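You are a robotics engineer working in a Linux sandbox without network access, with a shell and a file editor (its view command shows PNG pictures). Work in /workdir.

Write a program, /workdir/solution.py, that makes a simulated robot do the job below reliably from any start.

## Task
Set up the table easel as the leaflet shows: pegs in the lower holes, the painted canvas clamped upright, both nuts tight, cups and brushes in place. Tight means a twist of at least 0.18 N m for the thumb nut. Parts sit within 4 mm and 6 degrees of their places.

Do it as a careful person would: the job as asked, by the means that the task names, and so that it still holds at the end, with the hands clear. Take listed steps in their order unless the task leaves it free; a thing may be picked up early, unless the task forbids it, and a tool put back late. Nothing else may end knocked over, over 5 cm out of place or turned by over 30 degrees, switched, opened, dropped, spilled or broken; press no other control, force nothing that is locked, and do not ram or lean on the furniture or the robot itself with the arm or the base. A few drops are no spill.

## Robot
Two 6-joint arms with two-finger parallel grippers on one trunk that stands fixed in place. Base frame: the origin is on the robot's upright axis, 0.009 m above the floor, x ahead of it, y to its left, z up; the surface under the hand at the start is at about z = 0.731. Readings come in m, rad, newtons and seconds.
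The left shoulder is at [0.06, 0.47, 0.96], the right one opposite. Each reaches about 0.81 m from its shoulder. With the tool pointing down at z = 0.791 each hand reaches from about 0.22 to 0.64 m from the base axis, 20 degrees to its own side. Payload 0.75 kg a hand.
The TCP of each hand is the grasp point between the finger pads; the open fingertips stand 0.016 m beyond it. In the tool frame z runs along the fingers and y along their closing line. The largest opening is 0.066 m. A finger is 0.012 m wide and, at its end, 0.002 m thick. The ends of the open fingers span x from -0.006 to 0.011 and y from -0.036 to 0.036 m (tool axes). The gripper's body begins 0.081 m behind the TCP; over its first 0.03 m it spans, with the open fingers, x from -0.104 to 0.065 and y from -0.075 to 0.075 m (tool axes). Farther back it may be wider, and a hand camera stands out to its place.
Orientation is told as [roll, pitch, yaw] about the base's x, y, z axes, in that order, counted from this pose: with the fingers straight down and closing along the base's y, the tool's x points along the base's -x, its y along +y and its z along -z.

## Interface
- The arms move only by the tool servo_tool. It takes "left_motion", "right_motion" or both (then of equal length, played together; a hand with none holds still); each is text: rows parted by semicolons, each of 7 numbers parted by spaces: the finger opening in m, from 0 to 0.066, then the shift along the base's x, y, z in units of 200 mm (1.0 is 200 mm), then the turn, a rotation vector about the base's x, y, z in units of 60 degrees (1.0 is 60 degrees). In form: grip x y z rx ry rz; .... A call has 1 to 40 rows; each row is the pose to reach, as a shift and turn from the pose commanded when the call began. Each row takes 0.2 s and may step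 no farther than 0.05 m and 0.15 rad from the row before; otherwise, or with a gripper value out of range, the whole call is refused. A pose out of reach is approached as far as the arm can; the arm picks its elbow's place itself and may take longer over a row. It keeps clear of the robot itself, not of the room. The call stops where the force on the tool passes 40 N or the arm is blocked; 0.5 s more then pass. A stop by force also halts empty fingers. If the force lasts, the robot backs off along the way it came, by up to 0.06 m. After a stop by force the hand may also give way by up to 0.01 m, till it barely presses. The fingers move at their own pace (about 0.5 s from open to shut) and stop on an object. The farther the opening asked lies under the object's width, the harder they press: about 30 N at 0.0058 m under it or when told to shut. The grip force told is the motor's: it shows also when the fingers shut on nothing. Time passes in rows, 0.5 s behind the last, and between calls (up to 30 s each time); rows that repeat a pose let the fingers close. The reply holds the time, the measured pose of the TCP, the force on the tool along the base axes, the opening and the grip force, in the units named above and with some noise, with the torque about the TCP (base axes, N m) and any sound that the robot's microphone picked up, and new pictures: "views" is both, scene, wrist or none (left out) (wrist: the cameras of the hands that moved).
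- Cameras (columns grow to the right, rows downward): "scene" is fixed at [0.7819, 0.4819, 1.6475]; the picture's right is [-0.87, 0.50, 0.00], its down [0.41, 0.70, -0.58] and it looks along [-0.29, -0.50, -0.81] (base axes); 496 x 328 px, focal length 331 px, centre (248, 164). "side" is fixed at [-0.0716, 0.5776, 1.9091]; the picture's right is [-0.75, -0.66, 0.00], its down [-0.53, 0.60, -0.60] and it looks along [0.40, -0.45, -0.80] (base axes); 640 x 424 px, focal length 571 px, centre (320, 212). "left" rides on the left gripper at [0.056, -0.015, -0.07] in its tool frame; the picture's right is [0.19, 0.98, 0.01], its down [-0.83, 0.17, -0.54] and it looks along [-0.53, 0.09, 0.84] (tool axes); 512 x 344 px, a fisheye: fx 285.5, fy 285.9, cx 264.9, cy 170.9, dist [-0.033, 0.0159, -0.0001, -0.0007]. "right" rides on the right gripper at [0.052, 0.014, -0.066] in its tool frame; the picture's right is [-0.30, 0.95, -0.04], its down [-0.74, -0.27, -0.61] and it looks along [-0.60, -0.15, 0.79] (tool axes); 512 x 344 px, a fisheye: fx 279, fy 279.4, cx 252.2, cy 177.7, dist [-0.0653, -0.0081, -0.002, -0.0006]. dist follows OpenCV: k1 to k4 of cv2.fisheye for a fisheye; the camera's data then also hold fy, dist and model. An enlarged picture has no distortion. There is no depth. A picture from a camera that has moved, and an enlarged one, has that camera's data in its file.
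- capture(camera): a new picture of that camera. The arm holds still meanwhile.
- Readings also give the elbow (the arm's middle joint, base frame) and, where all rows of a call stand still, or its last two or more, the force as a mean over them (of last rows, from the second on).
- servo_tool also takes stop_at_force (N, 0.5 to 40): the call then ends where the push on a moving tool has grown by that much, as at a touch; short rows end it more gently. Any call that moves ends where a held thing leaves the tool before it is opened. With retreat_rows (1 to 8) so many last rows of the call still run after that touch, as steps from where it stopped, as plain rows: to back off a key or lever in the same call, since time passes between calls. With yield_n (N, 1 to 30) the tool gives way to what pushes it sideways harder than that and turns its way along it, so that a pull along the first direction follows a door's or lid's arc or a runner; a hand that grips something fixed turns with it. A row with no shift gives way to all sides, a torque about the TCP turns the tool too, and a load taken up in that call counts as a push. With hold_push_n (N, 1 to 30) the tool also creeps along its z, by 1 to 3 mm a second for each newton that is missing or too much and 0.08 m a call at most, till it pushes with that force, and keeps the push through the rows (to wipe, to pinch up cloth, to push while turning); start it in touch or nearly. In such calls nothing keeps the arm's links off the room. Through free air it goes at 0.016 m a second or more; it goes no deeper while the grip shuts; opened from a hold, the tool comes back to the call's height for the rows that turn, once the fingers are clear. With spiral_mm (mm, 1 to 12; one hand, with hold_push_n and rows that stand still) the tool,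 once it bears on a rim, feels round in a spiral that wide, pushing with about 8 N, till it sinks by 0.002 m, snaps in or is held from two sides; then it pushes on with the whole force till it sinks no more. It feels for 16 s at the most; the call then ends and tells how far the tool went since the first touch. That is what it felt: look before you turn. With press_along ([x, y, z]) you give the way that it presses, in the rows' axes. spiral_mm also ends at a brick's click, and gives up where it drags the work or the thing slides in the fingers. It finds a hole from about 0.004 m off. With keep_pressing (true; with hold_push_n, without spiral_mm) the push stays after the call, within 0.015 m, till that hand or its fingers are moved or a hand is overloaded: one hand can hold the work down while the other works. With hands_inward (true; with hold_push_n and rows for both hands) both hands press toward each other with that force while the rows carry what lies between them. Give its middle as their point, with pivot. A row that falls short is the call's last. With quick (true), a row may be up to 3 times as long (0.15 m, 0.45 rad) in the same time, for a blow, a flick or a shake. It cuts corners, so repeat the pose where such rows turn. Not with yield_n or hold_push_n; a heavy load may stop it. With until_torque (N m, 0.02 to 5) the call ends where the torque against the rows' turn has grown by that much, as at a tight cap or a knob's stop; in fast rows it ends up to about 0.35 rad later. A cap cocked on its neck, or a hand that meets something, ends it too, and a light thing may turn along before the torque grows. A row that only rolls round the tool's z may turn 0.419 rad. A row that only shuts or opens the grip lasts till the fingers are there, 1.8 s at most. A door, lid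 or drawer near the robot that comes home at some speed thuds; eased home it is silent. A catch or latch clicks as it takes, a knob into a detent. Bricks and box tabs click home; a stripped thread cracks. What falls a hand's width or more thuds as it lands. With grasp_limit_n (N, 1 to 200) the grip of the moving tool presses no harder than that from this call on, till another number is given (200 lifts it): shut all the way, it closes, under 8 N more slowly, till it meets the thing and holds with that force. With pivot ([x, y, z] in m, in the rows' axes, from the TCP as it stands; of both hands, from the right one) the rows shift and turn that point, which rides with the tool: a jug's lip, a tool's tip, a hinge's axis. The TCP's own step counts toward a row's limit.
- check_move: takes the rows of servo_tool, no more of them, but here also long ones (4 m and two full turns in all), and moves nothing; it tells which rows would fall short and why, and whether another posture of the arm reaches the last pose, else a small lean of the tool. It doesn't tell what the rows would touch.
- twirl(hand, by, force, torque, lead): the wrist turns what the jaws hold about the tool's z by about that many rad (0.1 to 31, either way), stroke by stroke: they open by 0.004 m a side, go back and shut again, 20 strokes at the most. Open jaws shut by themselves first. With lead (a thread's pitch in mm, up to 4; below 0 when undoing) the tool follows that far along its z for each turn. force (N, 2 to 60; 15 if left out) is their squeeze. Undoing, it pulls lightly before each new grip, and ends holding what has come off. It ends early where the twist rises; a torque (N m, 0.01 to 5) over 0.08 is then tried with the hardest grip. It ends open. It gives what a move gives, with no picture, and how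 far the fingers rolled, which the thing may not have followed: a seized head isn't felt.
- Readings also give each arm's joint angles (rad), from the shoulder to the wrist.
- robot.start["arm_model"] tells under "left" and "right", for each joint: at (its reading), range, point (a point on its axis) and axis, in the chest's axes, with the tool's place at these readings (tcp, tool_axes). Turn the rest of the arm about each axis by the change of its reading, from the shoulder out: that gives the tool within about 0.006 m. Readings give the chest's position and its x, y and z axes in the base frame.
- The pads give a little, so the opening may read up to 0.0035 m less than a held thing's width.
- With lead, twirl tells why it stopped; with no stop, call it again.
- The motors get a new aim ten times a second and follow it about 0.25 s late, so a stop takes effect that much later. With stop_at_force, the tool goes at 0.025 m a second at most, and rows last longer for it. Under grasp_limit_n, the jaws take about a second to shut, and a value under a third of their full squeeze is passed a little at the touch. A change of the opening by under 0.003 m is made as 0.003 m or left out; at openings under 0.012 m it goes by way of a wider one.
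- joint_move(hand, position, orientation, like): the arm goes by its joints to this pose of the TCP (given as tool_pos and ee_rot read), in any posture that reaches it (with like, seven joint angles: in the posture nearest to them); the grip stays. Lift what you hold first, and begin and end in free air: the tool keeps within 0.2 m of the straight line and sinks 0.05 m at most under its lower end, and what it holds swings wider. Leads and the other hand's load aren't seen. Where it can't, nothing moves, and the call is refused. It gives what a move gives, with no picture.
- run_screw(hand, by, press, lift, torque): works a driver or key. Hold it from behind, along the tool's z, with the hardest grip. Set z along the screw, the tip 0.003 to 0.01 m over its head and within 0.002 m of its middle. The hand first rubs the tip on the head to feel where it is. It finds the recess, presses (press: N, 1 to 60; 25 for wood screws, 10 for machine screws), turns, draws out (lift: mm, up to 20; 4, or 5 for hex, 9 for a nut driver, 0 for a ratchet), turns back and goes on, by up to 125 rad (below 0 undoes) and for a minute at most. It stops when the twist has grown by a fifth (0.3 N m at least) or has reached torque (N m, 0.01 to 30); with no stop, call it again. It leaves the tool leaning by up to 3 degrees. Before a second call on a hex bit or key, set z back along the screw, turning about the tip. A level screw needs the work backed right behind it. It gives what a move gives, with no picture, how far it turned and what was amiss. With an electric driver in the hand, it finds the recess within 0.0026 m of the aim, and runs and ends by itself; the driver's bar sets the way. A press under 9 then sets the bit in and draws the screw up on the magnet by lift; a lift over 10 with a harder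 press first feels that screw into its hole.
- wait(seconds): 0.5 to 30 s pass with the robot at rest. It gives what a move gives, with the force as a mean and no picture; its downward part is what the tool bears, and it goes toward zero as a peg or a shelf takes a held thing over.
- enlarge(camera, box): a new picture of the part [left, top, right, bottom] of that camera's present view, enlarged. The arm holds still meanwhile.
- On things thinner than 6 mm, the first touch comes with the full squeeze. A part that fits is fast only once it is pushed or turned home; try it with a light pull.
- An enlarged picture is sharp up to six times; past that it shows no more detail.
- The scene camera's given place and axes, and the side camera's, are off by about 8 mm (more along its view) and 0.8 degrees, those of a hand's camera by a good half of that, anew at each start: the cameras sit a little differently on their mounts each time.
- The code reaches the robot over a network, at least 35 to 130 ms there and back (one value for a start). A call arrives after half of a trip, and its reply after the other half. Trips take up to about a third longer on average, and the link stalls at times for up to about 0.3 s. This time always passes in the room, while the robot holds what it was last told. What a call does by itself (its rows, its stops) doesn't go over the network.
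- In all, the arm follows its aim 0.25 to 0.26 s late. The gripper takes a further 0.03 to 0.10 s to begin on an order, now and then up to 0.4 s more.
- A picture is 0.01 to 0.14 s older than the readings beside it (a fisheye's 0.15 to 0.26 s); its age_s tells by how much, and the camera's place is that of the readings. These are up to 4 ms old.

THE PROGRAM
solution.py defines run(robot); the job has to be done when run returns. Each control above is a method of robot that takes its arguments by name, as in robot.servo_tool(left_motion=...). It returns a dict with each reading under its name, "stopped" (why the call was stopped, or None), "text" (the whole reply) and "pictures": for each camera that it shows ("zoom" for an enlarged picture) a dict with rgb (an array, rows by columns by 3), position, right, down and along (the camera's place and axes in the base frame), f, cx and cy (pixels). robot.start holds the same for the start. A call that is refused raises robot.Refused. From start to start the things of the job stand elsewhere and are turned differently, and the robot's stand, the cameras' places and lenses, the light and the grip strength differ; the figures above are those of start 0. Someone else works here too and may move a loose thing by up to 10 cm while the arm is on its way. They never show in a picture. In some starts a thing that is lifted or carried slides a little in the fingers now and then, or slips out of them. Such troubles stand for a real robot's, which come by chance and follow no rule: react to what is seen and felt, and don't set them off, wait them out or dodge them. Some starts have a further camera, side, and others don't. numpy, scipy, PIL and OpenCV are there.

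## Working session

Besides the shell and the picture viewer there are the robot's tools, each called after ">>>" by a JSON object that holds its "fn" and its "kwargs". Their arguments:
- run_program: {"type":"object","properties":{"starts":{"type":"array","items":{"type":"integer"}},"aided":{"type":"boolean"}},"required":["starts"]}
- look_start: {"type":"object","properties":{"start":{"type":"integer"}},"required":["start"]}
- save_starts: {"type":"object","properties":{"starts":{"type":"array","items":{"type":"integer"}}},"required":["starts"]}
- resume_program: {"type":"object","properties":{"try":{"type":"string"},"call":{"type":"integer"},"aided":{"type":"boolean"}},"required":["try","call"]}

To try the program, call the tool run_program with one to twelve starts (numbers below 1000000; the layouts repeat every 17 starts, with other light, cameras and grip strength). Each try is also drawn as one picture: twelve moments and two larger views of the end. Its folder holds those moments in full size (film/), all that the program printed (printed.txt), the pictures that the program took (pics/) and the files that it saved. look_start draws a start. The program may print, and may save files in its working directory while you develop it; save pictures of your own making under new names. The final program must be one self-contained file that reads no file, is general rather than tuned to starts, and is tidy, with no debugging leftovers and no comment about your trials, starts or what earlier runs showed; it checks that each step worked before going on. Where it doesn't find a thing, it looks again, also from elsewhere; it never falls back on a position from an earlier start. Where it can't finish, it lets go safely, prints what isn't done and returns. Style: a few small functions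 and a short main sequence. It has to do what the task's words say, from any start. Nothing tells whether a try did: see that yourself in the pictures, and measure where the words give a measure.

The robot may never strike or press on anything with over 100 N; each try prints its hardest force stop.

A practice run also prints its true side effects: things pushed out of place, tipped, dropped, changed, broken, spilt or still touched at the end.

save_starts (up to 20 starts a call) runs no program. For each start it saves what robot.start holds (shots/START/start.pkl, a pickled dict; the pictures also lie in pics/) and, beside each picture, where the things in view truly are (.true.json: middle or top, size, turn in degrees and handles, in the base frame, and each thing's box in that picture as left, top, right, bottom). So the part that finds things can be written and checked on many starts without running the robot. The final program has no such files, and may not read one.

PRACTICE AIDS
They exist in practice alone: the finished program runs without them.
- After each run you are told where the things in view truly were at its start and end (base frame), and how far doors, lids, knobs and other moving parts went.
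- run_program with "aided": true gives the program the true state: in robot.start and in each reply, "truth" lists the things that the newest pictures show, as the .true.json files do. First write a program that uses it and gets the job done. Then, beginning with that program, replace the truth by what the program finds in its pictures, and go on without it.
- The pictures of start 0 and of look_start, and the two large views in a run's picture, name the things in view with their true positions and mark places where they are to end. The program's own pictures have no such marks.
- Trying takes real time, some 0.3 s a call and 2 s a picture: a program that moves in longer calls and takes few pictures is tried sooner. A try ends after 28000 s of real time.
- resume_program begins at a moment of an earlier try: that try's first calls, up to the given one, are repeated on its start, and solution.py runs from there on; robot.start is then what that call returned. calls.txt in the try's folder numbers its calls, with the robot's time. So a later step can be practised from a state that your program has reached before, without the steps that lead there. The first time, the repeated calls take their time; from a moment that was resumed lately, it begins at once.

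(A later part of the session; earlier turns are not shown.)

```bash
cd /workdir && cat src/h_skills.py src/i_nuts.py; for f in tools/*.py tools/*.sh; do echo "#### $f"; cat $f; done
```

```text
# ---------------------------------------------------------------- handling

LOOSE = [0.005] * 3 + [0.05, 0.05, 0.15]
IN_HAND = [0.003, 0.001, 0.003, 0.003, 0.15, 0.003]
SHIFT_ONLY = [0.002] * 3 + [0.002] * 3
GRIP_FORCE = {"cup": 15, "canvas": 25}


def round_point(centre, radius):
    return centre + np.vstack([np.eye(3), -np.eye(3)]) * radius


def update(bench, part, views, spread, about=None, reach=5 * MM):
    fit = bench.refit(part, views, spread, about, reach, tries=8)
    if fit.support < 0.45:
        raise Trouble(f"the {part.name} is not where it should be")
    part.pose = fit.pose


def inspect(bench, arm, part):
    update(bench, part, bench.look_twice(arm, part.corners(0.012), [part]), LOOSE)


def holds(arm, width):
    return width - 0.005 < arm.reading("width") < width + 0.01


def take(bench, arm, part, grip, at):
    """Close the fingers on a part. at is the pose that it has in this grip."""
    turned = inverse(part.pose) @ at
    arm.opening = grip.opening
    bench.go(arm, arm.solve(at @ grip.tool @ STAND_OFF))
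    update(bench, part, [bench.zoom(arm, part.corners(0.012))], SHIFT_ONLY)
    goal = part.pose @ turned @ grip.tool
    arm.slide(shifted(goal @ pose(-Z * 0.004), Z * MM))
    arm.settle(goal, goal[:3, 2], PAD, 0.8 * MM, tries=4)
    arm.grip(0, grasp_limit_n=GRIP_FORCE.get(part.name, 200))
    if not holds(arm, grip.width):
        let_go(arm, grip.opening)
        raise Trouble(f"the fingers missed the {part.name}")
    giver = part.holder
    part.holder, part.local = arm, inverse(grip.tool)
    if giver in bench.arms:
        let_go(giver)
    else:
        arm.slide(shifted(goal, Z * 0.04))


def let_go(arm, opening=None):
    arm.relax()
    arm.grip(opening or min(float(arm.reading("width")) + ROOM, WIDE_OPEN))
    arm.slide(arm.pose @ STAND_OFF)


def check_hold(bench, arm, part):
    """See how the part sits in the fingers."""
    fit = bench.refit(part, [arm.picture()], IN_HAND, arm.pose @ pose(PAD), 7 * MM)
    if fit.support > 0.6:
        part.pose = fit.pose


def line_up(bench, arm, part, seat, at):
    """Bring the part before its seat, and let the other hand's camera measure the one against the other."""
    other = bench.other(arm)
    at = inverse(bench.base.pose) @ at
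    bench.find_base(other)
    at = bench.base.pose @ at
    bench.park(other)
    bench.go(arm, arm.solve(shifted(at, seat.pose[:3, :3] @ seat.hover) @ inverse(part.local)))
    mouth = seat.pose @ pose(Z * (seat.depth + 0.008))
    points = np.vstack([round_point(carry(mouth, (x, 0, 0)), 0.028) for x in ((-0.06, 0.06) if part.name in RAILS + ("canvas",) else (0,))])
    views = bench.look_twice(other, points, [part] + [thing for thing in bench.things if thing.name == seat.mark_name])
    update(bench, part, views + [arm.picture()], IN_HAND, arm.pose @ pose(PAD))
    bench.register(views, seat, part)
    update(bench, part, views, SHIFT_ONLY, reach=3 * MM)
    bench.park(other)
    return at


class Descent:
    """A held part's way into its seat. Places are told in the seat's axes, from where the part is to end."""

    def __init__(self, arm, part, seat, at):
        self.arm, self.part, self.seat, self.at = arm, part, seat, at
        self.axes = seat.pose[:3, :3]

    @property
    def place(self):
        return (self.part.pose[:3, 3] - self.at[:3, 3]) @ self.axes

    def tool(self, aside, height):
        return shifted(self.at, self.axes @ np.r_[aside, height]) @ inverse(self.part.local)

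    def move(self, aside, height, force=0, step=0.004):
        self.arm.bear(-self.axes[:, 2] * force, self.part.pose[:3, 3])
        self.arm.slide(self.tool(aside, height), step)
        return self.place[2]

    def poise(self, aside, height):
        self.move(aside, height + 4 * MM)
        self.arm.settle(self.tool(aside, height), -self.axes[:, 2], self.part.local[:3, 3], 0.45 * self.seat.play)

    def sink(self, aside, force=0):
        """Go down in stages for as long as the part follows. Tells whether it got to the bottom."""
        while self.place[2] > -1 * MM:
            before = self.place[2]
            stage = 0.016 if 0.02 < before < self.seat.depth - 0.03 else 0.007
            if before - self.move(aside, max(before - stage, -4 * MM), force) < 2 * MM:
                break
        return self.place[2] < 2.5 * MM

    def run(self):
        """Where the part catches, lift it a little and try to one side."""
        height = self.seat.depth
        for aside in search_pattern(self.seat.play, 13):
            self.poise(aside, height + 3 * MM)
            if self.sink(aside):
                return True
            height = self.place[2]
        return False


def search_pattern(step, count):
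    """Places in a plane: the middle, then round it."""
    rings = [(0, 0)] + [(1, angle) for angle in (0, 180, 120, 300, 240, 60)] + [(1.75, angle) for angle in range(30, 360, 60)]
    return [step * radius * np.array([np.cos(angle * DEG), np.sin(angle * DEG)]) for radius, angle in rings[:count]]


def lower(arm, part, seat, at):
    """Lead the part down into its seat."""
    if not Descent(arm, part, seat, at).run():
        raise Trouble(f"the {part.name} sticks")


def set_down(bench, arm, part, seat, at):
    at = line_up(bench, arm, part, seat, at)
    lower(arm, part, seat, at)
    part.pass_to(bench.base)
    let_go(arm)


def fetch(bench, part, seat):
    """Take the part, and pass it on or set it down and take it anew, till a hand holds it fit for its seat."""
    for _ in range(6):
        if part.holder not in bench.arms:
            inspect(bench, bench.arm_for(part), part)
        plan = Plan(bench, part, seat)
        if np.isinf(plan.cost):
            raise Trouble(f"no hand can get the {part.name} to its place")
        arm, grip = plan.holds[plan.first]
        goal, at = plan.moves[plan.first]
        if part.holder is not arm:
            bench.park(bench.other(arm))
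            take(bench, arm, part, grip, plan.picks[plan.first])
            check_hold(bench, arm, part)
        elif goal is seat:
            return arm, at
        elif isinstance(goal, Seat):
            set_down(bench, arm, part, goal, at)
        else:
            taker, grip = plan.holds[goal]
            bench.park(taker)
            bench.go(arm, arm.solve(at @ inverse(part.local)))
            inspect(bench, taker, part)
            take(bench, taker, part, grip, part.pose)
            bench.park(arm)
            check_hold(bench, taker, part)
    raise Trouble(f"the {part.name} won't sit right in the hand")


# ---------------------------------------------------------------- turning the nuts

def best_stroke(bench, nut):
    """The arm, and the tool's poses in the nut's frame, for a long clockwise stroke at a small slant."""
    obstacles, options = bench.round_about(nut), []
    for arm in bench.arms:
        for grip in usable_grips(arm, "nut"):
            tools = hinge(2, -np.arange(48) * 15 * DEG) @ grip.tool
            costs = strain(arm, nut.pose @ np.stack([tools, np.roll(tools, -1, 0)], 1)[:24], obstacles, grip.opening)
            for first, count in np.ndindex(24, 13):
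                worst = np.roll(costs, -first)[:count].max(initial=0)
                options.append((10 * grip.cost + worst + 12 / (count + 0.1), arm, tools[first:first + count + 1]))
    return min(options, key=lambda option: option[0])[1:]
#### tools/arm0.py
DOWN=np.diag([-1.,1,-1])
class Arm0:
    def __init__(s,robot,n):
        s.r=robot;s.n=n;s.s=-1 if n=='left' else 1;s.S=np.array([.06,-.47*s.s,.96]);s.last=robot.start;s.cmd=s.read();s.grip=.066;s.log=[]
    def read(s): return pose(s.last[s.n+'_tool_pos'],Rotation.from_euler('xyz',s.last[s.n+'_ee_rot']).as_matrix()@DOWN)
    def q(s): return np.delete(s.last[s.n+'_joint angles'],2)
    def fk(s,q):
        R=turn(Z*s.s*q[0])@turn(Y*q[1]);p=s.S+R@(.0596,0,.3);R=R@turn(Y*q[2]);p=p+R@(0,0,.3)
        R=R@turn(Z*s.s*q[3])@turn(Y*q[4])@turn(Z*s.s*q[5]);return pose(p+R@(0,0,.1997),R)
    def ik(s,T,sg=1):
        w=T[:3,3]-.1997*T[:3,2]-s.S;d=norm(w);L=np.hypot(.0596,.3);a0=np.arctan2(.0596,.3)
        if d>.6: return None
        q1=np.arctan2(w[1],w[0]);e=np.arccos((d*d-L*L-.09)/(2*L*.3));q2=np.arctan2(np.hypot(w[0],w[1]),w[2])-np.arctan2(.3*np.sin(e),L+.3*np.cos(e))-a0;q3=e+a0
        M=(turn(Z*q1)@turn(Y*(q2+q3))).T@T[:3,:3]
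        q5=sg*np.arccos(M[2,2]);q4=np.arctan2(sg*M[1,2],sg*M[0,2]);q6=np.arctan2(sg*M[2,1],-sg*M[2,0])
        return np.array([s.s*q1,q2,q3,s.s*q4,q5,s.s*q6])
    def rows(s,Ts,grip=None,**kw):
        if grip is not None: s.grip=grip
        t=';'.join(' '.join('%.6f'%v for v in np.r_[s.grip,twist_to(s.cmd,T)/np.repeat([.2,np.pi/3],3)]) for T in Ts)
        s.last=s.r.servo_tool(**{s.n+'_motion':t},**kw);s.cmd=Ts[-1]
        if s.last['stopped'] or 'reach' in s.last['text']: print('STOP',s.last['stopped'],[l for l in s.last['text'].split('\n') if ':' not in l or 'reach' in l]);s.cmd=s.read()
        return s.last
    def go(s,T,step=.04,hold=0,**kw):
        d=twist_to(s.cmd,T);n=int(max(1,np.ceil(norm(d[:3])/step),np.ceil(norm(d[3:])/.13)))
        return s.rows([nudged(s.cmd,d*k/n) for k in range(1,n+1)]+[T]*hold,**kw)
def tool(p,heading=0,tilt=0,roll=0):
    return pose(p,turn(Z*heading)@turn(-Y*tilt)@DOWN@turn(Z*roll))
def slim(r): return {k:v for k,v in r.items() if k!='pictures'}
def jgo(A,q1,hold=0):
    q0=A.ik(A.cmd);n=1
    while True:
        Ts=[A.fk(q0+(q1-q0)*k/n) for k in range(n+1)]
        ds=[twist_to(a,b) for a,b in zip(Ts,Ts[1:])]
        if max(max(norm(d[:3])/.045,norm(d[3:])/.14) for d in ds)<1: break
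        n+=1
    Ts=Ts[1:]+[Ts[-1]]*hold
    for k in range(0,len(Ts),15): A.rows(Ts[k:k+15])
#### tools/build.py
# usage: build.py [dev files...]  -> solution.py = src/*.py + dev files
import sys,glob
def source(): return ''.join(open(f).read() for f in sorted(glob.glob('/workdir/src/*.py')))
if __name__=='__main__':
    s=source()+''.join('\n'+open(f).read() for f in sys.argv[1:])
    compile(s,'solution.py','exec');open('/workdir/solution.py','w').write(s);print(len(s.split('\n')),'lines')
#### tools/calib_geo.py
# offline: joint fit of shape parameters and per-picture poses
import sys,pickle;sys.path[:0]=['/workdir/src','/workdir/tools']
from a_geometry import *
np.set_printoptions(precision=4,suppress=True,linewidth=170)
def darkmask(v,th=45):
    m=(cv2.GaussianBlur(v.rgb,(0,0),1.5).max(2)<th).astype(np.uint8)
    n,lab,st,_=cv2.connectedComponentsWithStats(m)
    H,W=m.shape;out=np.zeros_like(m)
    for i in range(1,n):
        x,y,w,h,a=st[i]
        if a>300 and (x==0 or y==0 or x+w==W or y+h==H): out[lab==i]=1
    v.free=1-cv2.dilate(out,np.ones((13,13),np.uint8));v.free[:3]=0;v.free[-3:]=0;v.free[:,:3]=0;v.free[:,-3:]=0
def pts_all(sh,eye):
    point,tangent,face,other,radius,dark=np.split(sh.rows,[3,6,9,12,13],1)
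    sight=unit(eye-point);point=point+radius*unit(np.cross(tangent,sight))
    facing=np.maximum((face*sight).sum(1),(other*sight).sum(1))>0.08
    keep=(facing|(radius[:,0]!=0))&(norm(np.cross(tangent,sight))>0.2)
    return point,tangent,dark,keep
def match(v,sh,T,rng):
    eye=carry(inverse(T),v.pose[:3,3]);p,t,d,keep=pts_all(sh,eye)
    keep&=~sh.hides(eye,p)
    uv=v.pixels(carry(T,p));keep&=v.shows(uv)
    idx=np.where(keep)[0];p,t,d,uv=p[idx],t[idx],d[idx],uv[idx]
    tg=unit(v.pixels(carry(T,p+t*1e-4))-uv);n=np.c_[-tg[:,1],tg[:,0]]
    pol=np.sign(((v.pixels(carry(T,p+d*1e-4))-uv)*n).sum(1))*(norm(d)>0)
    K=12;step=rng/K;off=np.arange(-K-1,K+2)*step
    img=v.blurred(step*0.8)
    prof=sum(sample(img,uv[:,None]+off[None,:,None]*n[:,None]+a*max(1.5,step)*tg[:,None]) for a in(-1,0,1))/3
    g=(prof[:,2:]-prof[:,:-2])/2/step*max(1,step)/(prof.mean((1,2),keepdims=True)+12)
    s=norm(g)*np.where(pol[:,None]*g.sum(2)>0,0.1,1)
    o=off[1:-1];sw=s*np.exp(-0.5*(o/(rng*0.6))**2)
    pk=np.zeros_like(s,bool);pk[:,1:-1]=(s[:,1:-1]>=s[:,:-2])&(s[:,1:-1]>=s[:,2:])
    k=np.clip((sw*pk).argmax(1),1,2*K-1);r=np.arange(len(k));a,b,c=s[r,k-1],s[r,k],s[r,k+1]
    dd=o[k]+step*np.clip(0.5*(a-c)/(a-2*b+c-1e-9),-1,1)
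    w=np.minimum(b/0.08,1)**2*pk[r,k]
    return idx,uv+dd[:,None]*n,n,w
def resid(v,sh,T,m):
    eye=carry(inverse(T),v.pose[:3,3]);p=pts_all(sh,eye)[0][m[0]]
    return ((v.pixels(carry(T,p))-m[1])*m[2]).sum(1)
def draw(v,items,scale=1):
    im=cv2.resize(v.rgb[...,::-1],None,fx=scale,fy=scale,interpolation=cv2.INTER_CUBIC).copy()
    for sh,T in items:
        eye=carry(inverse(T),v.pose[:3,3]);p,t,d=sh.outline(eye);p=p[~sh.hides(eye,p)]
        for u in v.pixels(carry(T,p)):
            if abs(u).max()<3000: cv2.circle(im,tuple(((u+.5)*scale*4-2).round().astype(int).tolist()),3,(0,255,0),-1,cv2.LINE_AA,2)
    return im
def coarse(v,sh,T,span=.025,step=.002,yaws=(-3,-1.5,0,1.5,3),zs=(-.008,0,.008)):
    eye=carry(inverse(T),v.pose[:3,3]);p,t,d=sh.outline(eye);k=~sh.hides(eye,p);p,t,d=p[k],t[k],d[k]
    sub=max(1,len(p)//250);p,t=p[::sub],t[::sub]
    sg=v.focus[0]*step/norm(eye)*0.6
    img=np.log(v.blurred(sg)+12);gx=cv2.Sobel(img,-1,1,0)/8*sg*v.free[...,None];gy=cv2.Sobel(img,-1,0,1)/8*sg*v.free[...,None]
    g=np.arange(-span,span+1e-9,step);S=np.stack(np.meshgrid(g,g,[0]),-1).reshape(-1,3);best=(-1,)
    for yw in yaws:
      for z in zs:
        Q=nudged(T,np.array([0,0,z,0,0,yw*DEG]));P=carry(Q,p);uv=v.pixels(P);tg=unit(v.pixels(carry(Q,p+t*1e-4))-uv)
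        U=v.pixels(P[None]+S[:,None]);a=sample(gx,U,border=cv2.BORDER_CONSTANT);b=sample(gy,U,border=cv2.BORDER_CONSTANT)
        s=np.minimum(norm(-a*tg[None,:,1:]+b*tg[None,:,:1]),.15)-np.minimum(norm(a*tg[None,:,:1]+b*tg[None,:,1:]),.15)
        s=s.mean(1);k=s.argmax()
        if s[k]>best[0]: best=(s[k],shifted(Q,S[k]))
    return best[1]
def bundle(make,par,free,views,Ts,sched,groups=None,sig=(.02,.06)):
    groups=groups or list(range(len(views)));G=max(groups)+1;Ts=list(Ts);T0=list(Ts)
    for rng,geo in sched:
        sh=make(par);fr=free if geo else []
        ms=[match(v,sh,Ts[g],rng*v.focus[0]/280 if rng>2.6 else rng*1.3) for v,g in zip(views,groups)]
        for it in range(3):
            sh=make(par);shs=[make({**par,k:par[k]+1e-3}) for k in fr];N=6*G+len(fr);H=np.zeros((N,N));b=np.zeros(N);rs=[]
            for v,g,m in zip(views,groups,ms):
                r=resid(v,sh,Ts[g],m);J=np.zeros((len(r),N))
                for k in range(6): J[:,6*g+k]=(resid(v,sh,nudged(Ts[g],np.eye(6)[k]*1e-6),m)-r)/1e-6
                for k,s2 in enumerate(shs): J[:,6*G+k]=(resid(v,s2,Ts[g],m)-r)/1e-3 if len(s2.rows)==len(sh.rows) else 0
                c=max(.3,rng*.25);w=m[3]/(1+(r/c)**2)/c**2;H+=J.T@(J*w[:,None]);b+=J.T@(w*r);rs.append(np.median(abs(r[m[3]>.3])) if (m[3]>.3).any() else -1)
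            for g in range(G):
                W=1/np.repeat(sig,3)**2 if len(sig)==2 else 1/np.array(sig)**2;i=np.arange(6)+6*g;H[i,i]+=W;b[i]+=W*twist_to(T0[g],Ts[g])
            i=np.arange(6*G,N);H[i,i]+=1
            d=-np.linalg.solve(H,b)
            Ts=[nudged(T,d[6*g:6*g+6]) for g,T in enumerate(Ts)];par={**par,**{k:par[k]+d[6*G+j] for j,k in enumerate(fr)}}
< truncated lines 309-461 >
...dump(dict(views=[pack(v) for v in views], sight=[(pack(v), f, k) for v, f, k in b.sightings], extra=[pack(v) for v in extra], base=b.base.pose, arms=[arm_state(a) for a in b.arms], truth=robot.start.get('truth')), open('survey.pkl', 'wb'))
#### tools/dev_trace.py
MAIN = Bench
def st(a, tag, ref=None):
    log(' ', tag, a.name[0], 't', a.reply['time_s'], 'F', a.reading('wrist_force'), 'w', round(a.reading('width') / MM, 1), 'g', a.reading('grasp_force'), '' if ref is None else twist_to(ref, a.pose) / U6)
_refit = Bench.refit
def refit(b, th, views, *a, **k):
    f = _refit(b, th, views, *a, **k); import sys
    tag = sys._getframe(2).f_code.co_name
    show(views, [(th.shape, f.pose)], tag + '_' + th.name)
    log(' ', SHOTS[0], tag, th.name, 'moved', twist_to(th.pose, f.pose) / U6, 'sup', round(f.support, 2), f.count); return f
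Bench.refit = refit
_register = Bench.register
def register(b, views, seat, part):
    p = [v.pose[:3, 3].copy() for v in views]; _register(b, views, seat, part); show(views, [(seat.mark, b.base.pose)], 'register'); log(' ', SHOTS[0], 'register', [(v.pose[:3, 3] - q) / MM for v, q in zip(views, p)])
Bench.register = register
_plan = Plan.__init__
def plan_init(p, b, part, seat):
    _plan(p, b, part, seat); a, g = p.holds[p.first]; m = p.moves.get(p.first, [None])[0]
    log('  plan', part.name, round(p.cost, 2), a.name, 'pad', carry(g.tool, PAD) / MM, 'z', g.tool[:3, 2], 'y', g.tool[:3, 1], 'seat' if m is seat else 'stand' if isinstance(m, Seat) else m)
Plan.__init__ = plan_init
WATCH = []
_sink = Descent.sink
def sink(d, aside, force=0):
    p = d.place / MM; r = _sink(d, aside, force); log('    sink', np.array(aside) / MM, force, p, '->', d.place / MM, twist_to(d.at, d.part.pose)[3:] @ d.axes / DEG, 'F', d.arm.reading('wrist_force') @ d.axes, 'w', round(d.arm.reading('width') / MM, 1), d.arm.reply['time_s']); return r
Descent.sink = sink
_lower = lower
def lower(arm, part, seat, at):
    save(BENCH[0], 'hover%d' % arm.robot.n); WATCH[:] = part, at
    try: return _lower(arm, part, seat, at)
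    finally: WATCH[:] = []
BENCH = []
def verify(b, arm, part, seat):
    at = min(seat.pose @ spins(part.name), key=lambda p: norm(twist_to(p, part.pose)[3:])); part.pose = at
    inspect(b, arm, part); e = twist_to(np.eye(4), inverse(at) @ part.pose) / U6; log('VERIFY', part.name, e); print(part.name, e)
    if norm(e[:3]) < 3: part.pose = seat.pose
def steps(b, ks):
    BENCH[:] = [b]; S = leaflet_steps(b.base)
    for k in ks:
        seat = S[k]; log('STEP', k, seat.name)
        part = min((t for t in b.things if t.name == seat.name and t.holder is not b.base), key=lambda t: norm(t.pose[:3, 3] - seat.pose[:3, 3]))
        arm, at = fetch(b, part, seat); set_down(b, arm, part, seat, at); verify(b, arm, part, seat); save(b, 'done%d' % k)
#### tools/ed.py
def edit(p,*pairs):
    p='/workdir/'+p; s=open(p).read()
    for a,b in pairs:
        assert a in s,(p,a)
        s=s.replace(a,b)
    open(p,'w').write(s)
def between(p,a,b,new):
    p='/workdir/'+p; s=open(p).read(); i=s.index(a); j=s.index(b,i+1) if b else len(s)
    open(p,'w').write(s[:i]+new+s[j:])
#### tools/embed.py
import pickle,base64,zlib
def embed(obj,path='/workdir/tmp/state.py'):
    open(path,'w').write('import pickle,base64,zlib\nSTATE=pickle.loads(zlib.decompress(base64.b64decode(%r)))\n'%base64.b64encode(zlib.compress(pickle.dumps(obj))))
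#### tools/geo0.py
import numpy as np, cv2, pickle, sys
from scipy.spatial.transform import Rotation as Rot
from scipy.optimize import least_squares
np.set_printoptions(precision=4,suppress=True,linewidth=170)
def camT(p):
    T=np.eye(4);R=np.array([p['right'],p['down'],p['along']]).T
    u,_,v=np.linalg.svd(R);T[:3,:3]=u@v;T[:3,3]=p['position'];return T
def proj(p,T,X):
    d=(np.asarray(X,float)-T[:3,3])@T[:3,:3]
    x,y,z=d[...,0],d[...,1],d[...,2]
    if p.get('model')=='fisheye':
        r=np.hypot(x,y)+1e-12;t=np.arctan2(r,z);k=p['dist']
        td=t*(1+k[0]*t**2+k[1]*t**4+k[2]*t**6+k[3]*t**8)
        return np.stack([p['cx']+p['f']*td*x/r,p['cy']+p['fy']*td*y/r],-1)
    return np.stack([p['cx']+p['f']*x/z,p['cy']+p['f']*y/z],-1)
def pnp(p,T0,X,uv):
    def mk(v):
        T=T0.copy();T[:3,:3]=Rot.from_rotvec(v[:3]).as_matrix()@T0[:3,:3];T[:3,3]+=v[3:];return T
    r=least_squares(lambda v:np.r_[(proj(p,mk(v),X)-uv).ravel(),v*1e-1],np.zeros(6))
    return mk(r.x),r
def pose(x,y,z,yaw):
    T=np.eye(4);T[:3,:3]=Rot.from_euler('z',yaw).as_matrix();T[:3,3]=x,y,z;return T
def ortho(p,T,xr,yr,z,res):
    X,Y=np.meshgrid(np.arange(*xr,res),np.arange(yr[1],yr[0],-res))
    uv=proj(p,T,np.stack([X,Y,X*0+z],-1)).astype(np.float32)
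    return cv2.remap(p['rgb'][...,::-1].copy(),uv[...,0]-.5,uv[...,1]-.5,cv2.INTER_CUBIC)
#### tools/lib.py
import sys,glob,pickle,os
sys.path[:0]=['/workdir/tools']
for _f in sorted(glob.glob('/workdir/src/*.py')): exec(compile(open(_f).read(),_f,'exec'))
from mont import mont
np.set_printoptions(precision=2,suppress=True,linewidth=190)
U6=np.repeat([MM,DEG],3)
class FakeRobot:
    def __init__(s,start): s.start=start
def fake(n=0): return FakeRobot(pickle.load(open(f'/workdir/shots/{n}/start.pkl','rb')))
def draw(v,items,scale=1,mask=True):
    im=v.rgb[...,::-1].copy()
    if mask: im[v.free==0]=im[v.free==0]*.7+(60,0,0)
    im=cv2.resize(im,None,fx=scale,fy=scale,interpolation=cv2.INTER_CUBIC)
    for sh,T in items:
        eye=carry(inverse(T),v.pose[:3,3]);p=sh.outline(eye)[0];p=p[~sh.hides(eye,p)]
        for u in v.pixels(carry(T,p)):
            if abs(u).max()<3000: cv2.circle(im,tuple(((u+.5)*scale*4-2).round().astype(int).tolist()),3,(0,255,0),-1,cv2.LINE_AA,2)
    return im
def true_pose(t): return flat_pose(*t['centre'][:2],t['foot_top_z'][0],t['yaw']*DEG)
def unpack(d):
    v=View(dict(rgb=d['rgb'],right=X,down=Y,along=Z,position=X,f=1,cx=0,cy=0));v.pose=d['pose'];v.focus=d['focus'];v.centre=d['centre'];v.dist=d['dist'];v.opening=d['opening'];v.told_joints=d['told'];v.name=d['arm'];v.mount=d['mount'];v.told_mount=d['told_mount']
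    mask_fingers(v,d['mount']);return v
def kind_of(n): return {'easel upright':'upright','rest peg':'peg','picture ledge':'ledge','top clamp':'clamp','painted canvas':'canvas','dipper cup':'cup','thumb nut':'nut','easel base':'base'}.get(n,n.replace('stencil ',''))
#### tools/lib0.py
import numpy as np, cv2, time
from scipy.spatial.transform import Rotation as Rot
R0=np.diag([-1.,1,-1])
def rpy(r): return Rot.from_euler('xyz',r).as_matrix()@R0
class H:
    def __init__(s,robot,name):
        s.r=robot;s.n=name;s.last=robot.start;s.grip=0.066
    def pose(s): return np.array(s.last[s.n+'_tool_pos']),rpy(s.last[s.n+'_ee_rot'])
    def rel(s,d,w=(0,0,0),grip=None,step=0.03,**kw):
        if grip is not None: s.grip=grip
        d=np.array(d,float);w=np.array(w,float)
        n=int(max(1,np.ceil(np.linalg.norm(d)/step),np.ceil(np.linalg.norm(w)/0.12)))
        rows=[np.r_[s.grip,d*k/n/0.2,w*k/n/(np.pi/3)] for k in range(1,n+1)]
        s.last=s.r.servo_tool(**{s.n+'_motion':';'.join(' '.join('%.5f'%v for v in r) for r in rows)},**kw)
        return s.last
    def go(s,p,R=None,**kw):
        p0,Rc=s.pose()
        w=Rot.from_matrix(R@Rc.T).as_rotvec() if R is not None else np.zeros(3)
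        return s.rel(np.array(p)-p0,w,**kw)
def proj(p,X):
    d=np.array(X,float)-p['position']
    x,y,z=d@p['right'],d@p['down'],d@p['along']
    if p.get('model')=='fisheye':
        r=np.hypot(x,y);t=np.arctan2(r,z);k=p['dist']
        td=t*(1+k[0]*t**2+k[1]*t**4+k[2]*t**6+k[3]*t**8)
        return np.array([p['cx']+p['f']*td*x/r,p['cy']+p['fy']*td*y/r])
    return np.array([p['cx']+p['f']*x/z,p['cy']+p['f']*y/z])
def Rz(a): return Rot.from_euler('z',a).as_matrix()
def Ry(a): return Rot.from_euler('y',a).as_matrix()
def Rx(a): return Rot.from_euler('x',a).as_matrix()
def zoomat(robot,cam,pic,X,half):
    u=proj(pic,X); h,w=pic['rgb'].shape[:2]
    u=np.clip(u,half,[w-half,h-half])
    return robot.enlarge(camera=cam,box=[float(u[0]-half),float(u[1]-half),float(u[0]+half),float(u[1]+half)])['pictures']['zoom']
def truth(r,name):
    return [t for t in r['truth'] if t['name']==name]
#### tools/mont.py
import sys,cv2,numpy as np
def mont(ims,out,cols,w=None,labels=None):
    ims=[cv2.imread(i) if isinstance(i,str) else i for i in ims]
    if w: ims=[cv2.resize(i,(w,int(i.shape[0]*w/i.shape[1])),interpolation=cv2.INTER_AREA if w<i.shape[1] else cv2.INTER_CUBIC) for i in ims]
    H=max(i.shape[0] for i in ims);W=max(i.shape[1] for i in ims)
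    rows=(len(ims)+cols-1)//cols
    M=np.zeros((H*rows,W*cols,3),np.uint8)
    for k,i in enumerate(ims):
        M[k//cols*H:k//cols*H+i.shape[0],k%cols*W:k%cols*W+i.shape[1]]=i
        if labels: cv2.putText(M,str(labels[k]),(k%cols*W+3,k//cols*H+14),0,0.5,(0,255,255),1)
    cv2.imwrite(out,M)
if __name__=='__main__':
    out,cols,w=sys.argv[1],int(sys.argv[2]),int(sys.argv[3])
    fs=sys.argv[4:]
    mont(fs,out,cols,w or None,[f.split('/')[-3][-10:]+'/'+f.split('/')[-1][:-4] if f.count('/')>=2 else f for f in fs])
#### tools/resume.py
# usage: resume.py TRYDIR tag devfile...   builds solution.py for resuming
import sys,pickle,subprocess,glob
sys.path.insert(0,'/workdir/tools')
from embed import embed
d=glob.glob(f'/workdir/runs/{sys.argv[1]}*')[0]
if sys.argv[2]=='survey':
    S=pickle.load(open(d+'/survey.pkl','rb')); S={k:S[k] for k in('base','arms','truth')}; S['call']=85
else: S=pickle.load(open(f'{d}/state_{sys.argv[2]}.pkl','rb'))
embed(S); subprocess.run(['python','/workdir/tools/build.py','tools/dev_common.py','tmp/state.py','tools/dev_setup.py']+sys.argv[3:]); print('try',d.split('/')[-1],'call',S['call'])
#### tools/sim.py
# kinematics-only stand-in for the robot
exec(open('/workdir/tools/lib.py').read())
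import truths
def log(*a): print(*a, flush=True)
exec(open('/workdir/tools/dev_setup.py').read())
class Sim:
    Refused = RuntimeError
    def __init__(s, n):
        s.start = fake(n).start; s.n = 0; s.t = 0; s.width = {}
        s.T = {h: pose(s.start[h + '_tool_pos'], Rotation.from_euler('xyz', s.start[h + '_ee_rot']).as_matrix() @ TOOL_DOWN) for h in ('left', 'right')}; s.w = dict(left=.066, right=.066)
    def reply(s):
        s.n += 1; r = dict(stopped=None, time_s=s.t)
        for h, T in s.T.items(): r.update({h + '_tool_pos': T[:3, 3], h + '_ee_rot': Rotation.from_matrix(T[:3, :3] @ TOOL_DOWN).as_euler('xyz'), h + '_width': s.w[h]})
        return r
    def servo_tool(s, **k):
        for h in s.T:
            if h + '_motion' in k:
                rows = np.array([r.split() for r in k[h + '_motion'].split(';')], float); d = rows[:, 1:] * np.repeat([.2, np.pi / 3], 3)
                Ts = [s.T[h]] + [nudged(s.T[h], x) for x in d]; st = np.array([twist_to(a, b) for a, b in zip(Ts, Ts[1:])])
                assert len(rows) <= 40 and norm(st[:, :3]).max() < .05 and norm(st[:, 3:]).max() < .15, st
                s.T[h] = Ts[-1]; s.w[h] = rows[-1, 0] or s.width.get(h, 0); s.t += .5 + .2 * len(rows)
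        return s.reply()
    def joint_move(s, hand, position, orientation, like=None):
        s.T[hand] = pose(position, Rotation.from_euler('xyz', orientation).as_matrix() @ TOOL_DOWN); s.t += .8; return s.reply()
    def wait(s, seconds): return s.reply()
Lag.__call__ = lambda s, j, w: np.zeros(6)
Lag.learn = lambda *a: None
class Blank:
    def __init__(s, a): s.pose = a.pose @ a.mount; s.arm = a
Arm.picture = lambda a, box=None: Blank(a)
Bench.zoom = lambda b, a, p: Blank(a)
class Good:
    def __init__(s, t): s.pose, s.support = t.pose, 1
Bench.refit = lambda b, t, *a, **k: Good(t)
Bench.register = lambda *a: None
_take = take
def take(bench, arm, part, grip, at): arm.robot.width[arm.name] = grip.width; return _take(bench, arm, part, grip, at)
_plan = Plan.__init__
def plan_init(p, b, part, seat):
    t = time.time(); _plan(p, b, part, seat); a, g = p.holds[p.first]; m = p.moves.get(p.first, [None])[0]
    if VERBOSE: log('  plan', part.name, round(p.cost, 2), a.name, 'pad', carry(g.tool, PAD) / MM, 'z', g.tool[:3, 2], 'y', g.tool[:3, 1], 'seat' if m is seat else 'stand' if isinstance(m, Seat) else m, round(time.time() - t, 1), 's')
Plan.__init__ = plan_init
VERBOSE = True
def from_state(path):
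    S = pickle.load(open(path, 'rb')); R = Sim(int(path.split('start')[1].split('/')[0]) % 17); b = Bench(R)
    for a, s in zip(b.arms, S['arms']): a.__dict__.update(s); R.T[a.name] = links(a.aim, a.told_shoulder)[-1]
    b.arms[0].reply.update(R.reply()); load_state(b, S); return b
#### tools/stack.py
# stack.py out.png width files... : vertical stack
import sys,cv2,numpy as np
W=int(sys.argv[1]); rows=[[]]; 
for f in sys.argv[2:]:
    im=cv2.imread(f); k=float(__import__('os').environ.get('K',1)); im=cv2.resize(im,None,fx=k,fy=k,interpolation=cv2.INTER_AREA)
    cv2.putText(im,f.split('/')[-1][:-4],(3,14),0,.5,(0,255,255),1)
    if sum(i.shape[1] for i in rows[-1])+im.shape[1]>W and rows[-1]: rows.append([])
    rows[-1].append(im[:,:W])
out=[]
for r in rows:
    h=max(i.shape[0] for i in r); x=np.hstack([np.pad(i,((0,h-i.shape[0]),(0,0),(0,0))) for i in r]); out.append(np.pad(x,((0,0),(0,W-x.shape[1]),(0,0))))
cv2.imwrite('/workdir/tmp/m.png',np.vstack(out))
#### tools/stitch.py
import cv2,json,glob,numpy as np,sys
fs=sorted(glob.glob(sys.argv[1]+'/pics/*zoom.png'))
F=1900;W,Hh=3000,1700;cx,cy=1600,1500
M=np.zeros((Hh,W,3),np.uint8)
for f in fs:
    j=json.load(open(f[:-3]+'json'));im=cv2.imread(f)
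    s=F/j['f'];A=np.array([[s,0,cx-s*j['cx']],[0,s,cy-s*j['cy']]])
    w=cv2.warpAffine(im,A,(W,Hh),flags=cv2.INTER_CUBIC);m=cv2.warpAffine(np.ones(im.shape[:2],np.uint8),A,(W,Hh),flags=cv2.INTER_NEAREST)
    m=cv2.erode(m,np.ones((5,5)))
    M[m>0]=w[m>0]
cv2.imwrite('tmp/leaf.png',M[::-1,::-1]);cv2.imwrite('tmp/m.png',cv2.resize(M[::-1,::-1],None,fx=.4,fy=.4,interpolation=cv2.INTER_AREA))
#### tools/truths.py
import json,glob,pickle,sys
def things(s):
    out=[]
    for f in sorted(glob.glob(f'/workdir/shots/{s}/pics/*.true.json')):
        for t in json.load(open(f))['things']:
            if not any(o['name']==t['name'] and o['centre']==t['centre'] for o in out): out.append(t)
    return out
if __name__=='__main__':
    for s in map(int,sys.argv[1:]):
        d=pickle.load(open(f'/workdir/shots/{s}/start.pkl','rb'))
        print('start',s,d['left_tool_pos'],d['right_tool_pos'],[(k,v['rgb'].shape[:2],v['f'],list(v['position'].round(2).tolist())) for k,v in d['pictures'].items() if k in('scene','side')])
        print('  '+'; '.join(f"{t['name'].split()[0][:5] if 'brush' in t['name'] or 'rail' in t['name'] else t['name'].split()[-1]} {t['centre'][0]*1000:.0f},{t['centre'][1]*1000:.0f},{t['foot_top_z'][0]*1000:.0f}-{t['foot_top_z'][1]*1000:.0f} y{t['yaw']:.0f}"+(f" T{t['tilt']}" if t['tilt'] else '') for t in things(s)))
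#### tools/go.sh
#!/bin/bash
# go.sh TRY tag "steps"
echo "KS = [$3]" > /workdir/tmp/ks.py
python /workdir/tools/resume.py $1 $2 tools/dev_trace.py tmp/ks.py ${4:-tmp/e5.py}
#### tools/last.sh
#!/bin/bash
cat $(ls -d /workdir/runs/* | tail -1)/log.txt | cut -c1-${1:-200}
```

```bash
cd /workdir && for f in tools/dev_common.py tools/dev_setup.py tmp/e3.py tmp/e4.py tmp/e5.py tmp/d3.py tmp/s1.py tmp/s2.py; do echo "#### $f"; cat $f; done; ls runs | tail -30; ls runs/037*; du -sh runs
```

```text
#### tools/dev_common.py
import pickle
np.set_printoptions(precision=2, suppress=True, linewidth=190)
U6 = np.repeat([MM, DEG], 3)
LOG = open('log.txt', 'w')
def log(*a): print(*a, file=LOG, flush=True)
def pack(v):
    return dict(rgb=v.rgb, pose=v.pose, focus=v.focus, centre=v.centre, dist=v.dist, arm=v.arm.name, opening=v.opening, told=v.told_joints, mount=v.arm.mount, told_mount=v.arm.told_mount)
def arm_state(a): return dict(offsets=a.offsets, shoulder=a.shoulder, mount=a.mount, aim=a.aim, way=a.way, opening=a.opening, lagv=(a.lag.values, a.lag.doubt), sure=a.sure, casts=a.casts)
#### tools/dev_setup.py
def true_pose(t): return flat_pose(*t['centre'][:2], t['foot_top_z'][0], t['yaw'] * DEG)
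def kind_of(n): return {'easel upright':'upright','rest peg':'peg','picture ledge':'ledge','top clamp':'clamp','painted canvas':'canvas','dipper cup':'cup','thumb nut':'nut','easel base':'base'}.get(n,n.replace('stencil ',''))
class Counted:
    def __init__(s, robot, n=0): s.robot, s.n, s.start, s.talk = robot, n, robot.start, False
    def __getattr__(s, k):
        f = getattr(s.robot, k)
        if k == 'Refused': return f
        def call(**kw):
            s.n += 1; r = f(**kw)
            if r.get('stopped') or s.talk or 'sound' in r['text'].lower() or 'heard' in r['text'].lower(): log('CALL', s.n, k, r['text'][:r['text'].find('time_s')][:500], [(a, b) for a, b in r.items() if not a.startswith(('left_', 'right_', 'chest', 'pic', 'text', 'truth'))])
            return r
        return call
def resumed(robot):
    R = Counted(robot, STATE['call'])
    R.start = dict(robot.start, pictures={n: R.capture(camera=n)['pictures'][n] for n in ('left', 'right')})
    R.start.update({k: v for k, v in R.wait(seconds=.5).items() if k != 'pictures'})
    b = MAIN(R)
    for a, s in zip(b.arms, STATE['arms']): a.__dict__.update(s)
    for a in b.arms:
        if hasattr(a, 'lagv'): a.lag.values, a.lag.doubt = a.lagv
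    if 'things' in STATE:
        load_state(b, STATE)
    else:
        tr = STATE['truth']; W = shifted(STATE['base'], -Z * FEET * MM) @ inverse(true_pose(tr[0]))
        b.base = Thing('base', BASE, STATE['base']); b.floor = b.base.pose[2, 3] - FEET * MM
        b.things = [b.base] + [Thing(kind_of(t['name']), SHAPES[kind_of(t['name'])], W @ true_pose(t)) for t in tr[1:]]
        b.furniture += [slab((0.2, -1, 0), (1, 1, b.floor)), slab((max(t.pose[0, 3] for t in b.things if t.name == 'upright') + .05, -.2, 0), (1, .2, 1.02))]
    return b
def load_state(b, S):
    mk = lambda n, boxes, local: Thing(n, BASE if n == 'base' else MAT if n == 'mat' else SHAPES[n] if n in SHAPES else shape_of(boxes), local)
    b.things = [mk(n, bx, l) for n, bx, l, h in S['things']]; b.furniture = [mk(n, bx, l) for n, bx, l in S['furniture']]
    for t, (n, bx, l, h) in zip(b.things, S['things']): t.holder = None if h is None else (b.arms + b.things)[h]
    b.base = b.things[0]; b.floor = S['floor']; b.__dict__.update(S.get('more', {})); b.unexplored = []
    if b.furniture[0].name != 'mat': b.furniture.insert(0, Thing('mat', MAT, flat_pose(.505, -.036, b.floor, -3 * DEG)))
    b.mat = b.furniture[0]
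def shape_of(boxes): s = Shape(); s.boxes = [x[:2] for x in boxes]; return s
def save(b, tag):
    R = b.arms[0].robot
    pickle.dump(dict(call=R.n, arms=[arm_state(a) for a in b.arms], floor=b.floor, things=[(t.name, t.shape.boxes, t.local, (b.arms + b.things).index(t.holder) if t.holder else None) for t in b.things], furniture=[(t.name, t.shape.boxes, t.local) for t in b.furniture], more={k: getattr(b, k) for k in ('done',) if hasattr(b, k)}), open(f'state_{tag}.pkl', 'wb'))
    log('STATE', tag, 'call', R.n, 'time', b.arms[0].reply['time_s'])
SHOTS = [0]
def show(views, items, tag):
    ims = []
    for v in views:
        im = v.rgb[..., ::-1].copy(); im[v.free == 0] = im[v.free == 0] * .8 + (40, 0, 0)
        for sh, T in items:
            eye = carry(inverse(T), v.pose[:3, 3]); p = sh.outline(eye)[0]; p = p[~sh.hides(eye, p)]
            for u in v.pixels(carry(T, p)):
                if abs(u).max() < 3000: cv2.circle(im, tuple((u * 4).round().astype(int).tolist()), 3, (0, 255, 0), -1, cv2.LINE_AA, 2)
        ims.append(cv2.resize(im, (im.shape[1] * 440 // im.shape[0], 440), interpolation=cv2.INTER_AREA))
    SHOTS[0] += 1; cv2.imwrite(f'v{SHOTS[0]:03d}_{tag}.jpg'.replace(' ', ''), np.hstack(ims))
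#### tmp/e3.py
_sb = search_base
def search_base(*a):
    f = _sb(*a); log('search_base', round(f.support, 2), f.count, f.pose[:3, 3] / MM, yaw_of(f.pose) / DEG); return f
def run(robot):
    t0 = time.time()
    R = Counted(robot); b = Bench(R)
    b.survey()
    E = np.array([twist_to(b.base.pose, v.pose @ f) / U6 for v, f, k in b.sightings]); log(E)
    print('survey', round(time.time() - t0), 's; sightings', len(b.sightings), 'rms', np.sqrt((E ** 2).mean(0)))
    y0 = b.base.pose[1, 3]
    views = b.scan([(x, y0 + y) for x in (.31, .46, .61) for y in np.linspace(-.45, .45, 7)])
    pickle.dump(dict(call=R.n, views=[pack(v) for v in views], sight=[(pack(v), f, k) for v, f, k in b.sightings], base=b.base.pose, arms=[arm_state(a) for a in b.arms], truth=robot.start.get('truth')), open('survey.pkl', 'wb'))
#### tmp/e4.py
def run(robot):
    b = resumed(robot); seat = leaflet_steps(b.base)[9]; nut = next(t for t in b.things if t.name == 'nut')
    p = carry(inverse(seat.pose), nut.pose[:3, 3]); nut.pose = seat.pose @ mm(0, 0, 7)
    A, tools = best_stroke(b, nut); nut.pose = seat.pose @ pose(p * (1, 1, 0) + Z * MM); N = nut.pose
    O = b.other(A); pts = round_point(carry(N, Z * .005), .025); b.look(O, pts, [nut], steep=.3)
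    def note(tag):
        r = A.robot.wait(seconds=.5); A.reply.update(r)
        T, F = A.reading('ft_torque'), A.reading('wrist_force')
        f = b.refit(nut, [b.zoom(O, pts)], [.002, .002, .001, .002, .002, .3], tries=4); nut.pose = f.pose
        log('N', tag, 'w', round(A.reading('width') / MM, 1), A.reading('grasp_force'), 'Tz', round(T @ A.pose[:3, 2], 3), 'Tx', round(T @ A.pose[:3, 0], 3), 'Ta', round((T + np.cross(A.pose[:3, 3] - N[:3, 3], F)) @ N[:3, 2], 3), F, carry(inverse(seat.pose) @ A.pose, PAD) / MM, round(twist_to(N @ tools[0], A.pose)[3:] @ N[:3, 2] / DEG), 'nut', carry(inverse(seat.pose), f.pose[:3, 3]) / MM, round(yaw_of(inverse(seat.pose) @ f.pose) / DEG % 30), round(f.support, 2))
    fine = hinge(2, -np.arange(11) * 10 * DEG) @ tools[0]
    for k in range(3):
        path = A.solve(N @ fine)
        A.follow(path[::-1]); note('open'); A.grip(0, grasp_limit_n=12); note('shut')
        for q in path[1:]:
            A.follow([q], .025); note('')
        A.grip(.036); save(b, 'k%d' % k)
#### tmp/e5.py
def run(robot):
    b = resumed(robot); S = leaflet_steps(b.base)
    for t in b.things:
        if t.holder is b.base: t.pose = min((s.pose for s in S if s.name == t.name), key=lambda p: norm(p[:3, 3] - t.pose[:3, 3]))
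    try: steps(b, KS)
    except Trouble as e: import traceback; print(e, [f.name for f in traceback.extract_tb(e.__traceback__)]); save(b, 'trouble')
#### tmp/d3.py
exec(open('/workdir/tools/lib.py').read())
def stock(d):
    S=pickle.load(open(f'{d}/survey.pkl','rb')); V=[unpack(v) for v in S['views']]; Wv=[unpack(v[0]) for v in S['sight']]
    b=Bench(fake(0)); b.base=Thing('base',BASE,S['base']); b.floor=S['base'][2,3]-FEET*MM
    for v in V+Wv: v.arm=b.arms[v.name=='right']
    b.furnish(Wv); c0=[np.median(a.casts,0) for a in b.arms]
    for a in b.arms: a.casts=[]
    for v in V+V: b.balance(v)
    print(c0,[np.median(a.casts,0) for a in b.arms])
    return S,b,V+Wv
if __name__=='__main__':
  _l=likeliest
  def likeliest(b,g,name,ways):
    t=time.time(); s,th=_l(b,g,name,ways); T=[(W@true_pose(t),t) for t in tr if kind_of(t['name'])==name]; at=th.pose
    e=min([(round(norm(at[:2,3]-x[:2,3])/MM),round(abs(wrapped(yaw_of(at)-yaw_of(x),2*np.pi/len(spins(name))))/DEG),t['tilt']) for x,t in T])
    print(f' {name[:6]} {s:.2f}'+(f' {e}' if e[0]>7 or e[1]>8 or e[2] else '')+(f' T{np.arccos(at[2,2])/DEG:.0f}' if at[2,2]<.998 else ''),end=';'); return max(s,SURE) if s>.45 else 0,th
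  for d in sys.argv[1:]:
    S,b,V=stock(d); tr=S['truth']; W=shifted(S['base'],-Z*FEET*MM)@inverse(true_pose(tr[0])); t=time.time()
    names=sorted([s.name for s in leaflet_steps(b.base)], key=lambda name: -sum(half.prod() for _, half in SHAPES[name].boxes))
    print(search(b,names,V,b.mat.pose[:3,3],(.3,.56)),d,round(time.time()-t),[round(yaw_of(t.pose)/DEG) for t in b.things if t.name=='canvas'])
#### tmp/s1.py
exec(open('/workdir/tools/sim.py').read())
b=from_state('runs/028_start0/state_done5.pkl'); S=leaflet_steps(b.base)
for k in (6,7,8,9,11,12,13,14,15):
    seat=S[k]; part=min((t for t in b.things if t.name==seat.name and t.holder is not b.base),key=lambda t:norm(t.pose[:3,3]-seat.pose[:3,3]))
    t=time.time(); arm,at=fetch(b,part,seat); set_down(b,arm,part,seat,at); print(k,round(time.time()-t,1),arm.robot.n)
#### tmp/s2.py
exec(open('/workdir/tools/sim.py').read())
for n,y0 in ((2,.069),(8,-.158)):
    R=Sim(n); b=Bench(R); t=time.time()
    b.overview(b.arms[0]); b.overview(b.arms[1])
    V=b.scan([(x, y0 + y) for x in (.31, .46, .61) for y in np.linspace(-.45, .45, 7)])
    print(time.time()-t,R.n); print(np.array([v.pose[:3,3]-Z*b.floor for v in V]).reshape(7,9))
020_start15
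020_start2
020_start6
020_start7
021_start0
022_start0
023_start0
024_start0
025_start0
026_start0
027_start0
028_start0
029_start0
030_start0
031_start0
032_start0
033_start0
035_start24
035_start32
036_start17
036_start20
036_start21
036_start24
036_start25
036_start27
036_start28
036_start29
036_start31
036_start32
037_start0
calls.txt
film
film.png
log.txt
pics
printed.txt
solution.py
state_k0.pkl
v001_run_nut.jpg
v002_run_nut.jpg
v003_run_nut.jpg
v004_run_nut.jpg
v005_run_nut.jpg
v006_run_nut.jpg
v007_run_nut.jpg
v008_run_nut.jpg
v009_run_nut.jpg
v010_run_nut.jpg
v011_run_nut.jpg
v012_run_nut.jpg
v013_run_nut.jpg
v014_run_nut.jpg
v015_run_nut.jpg
v016_run_nut.jpg
v017_run_nut.jpg
v018_run_nut.jpg
v019_run_nut.jpg
v020_run_nut.jpg
v021_run_nut.jpg
v022_run_nut.jpg
v023_run_nut.jpg
1004M	runs
```

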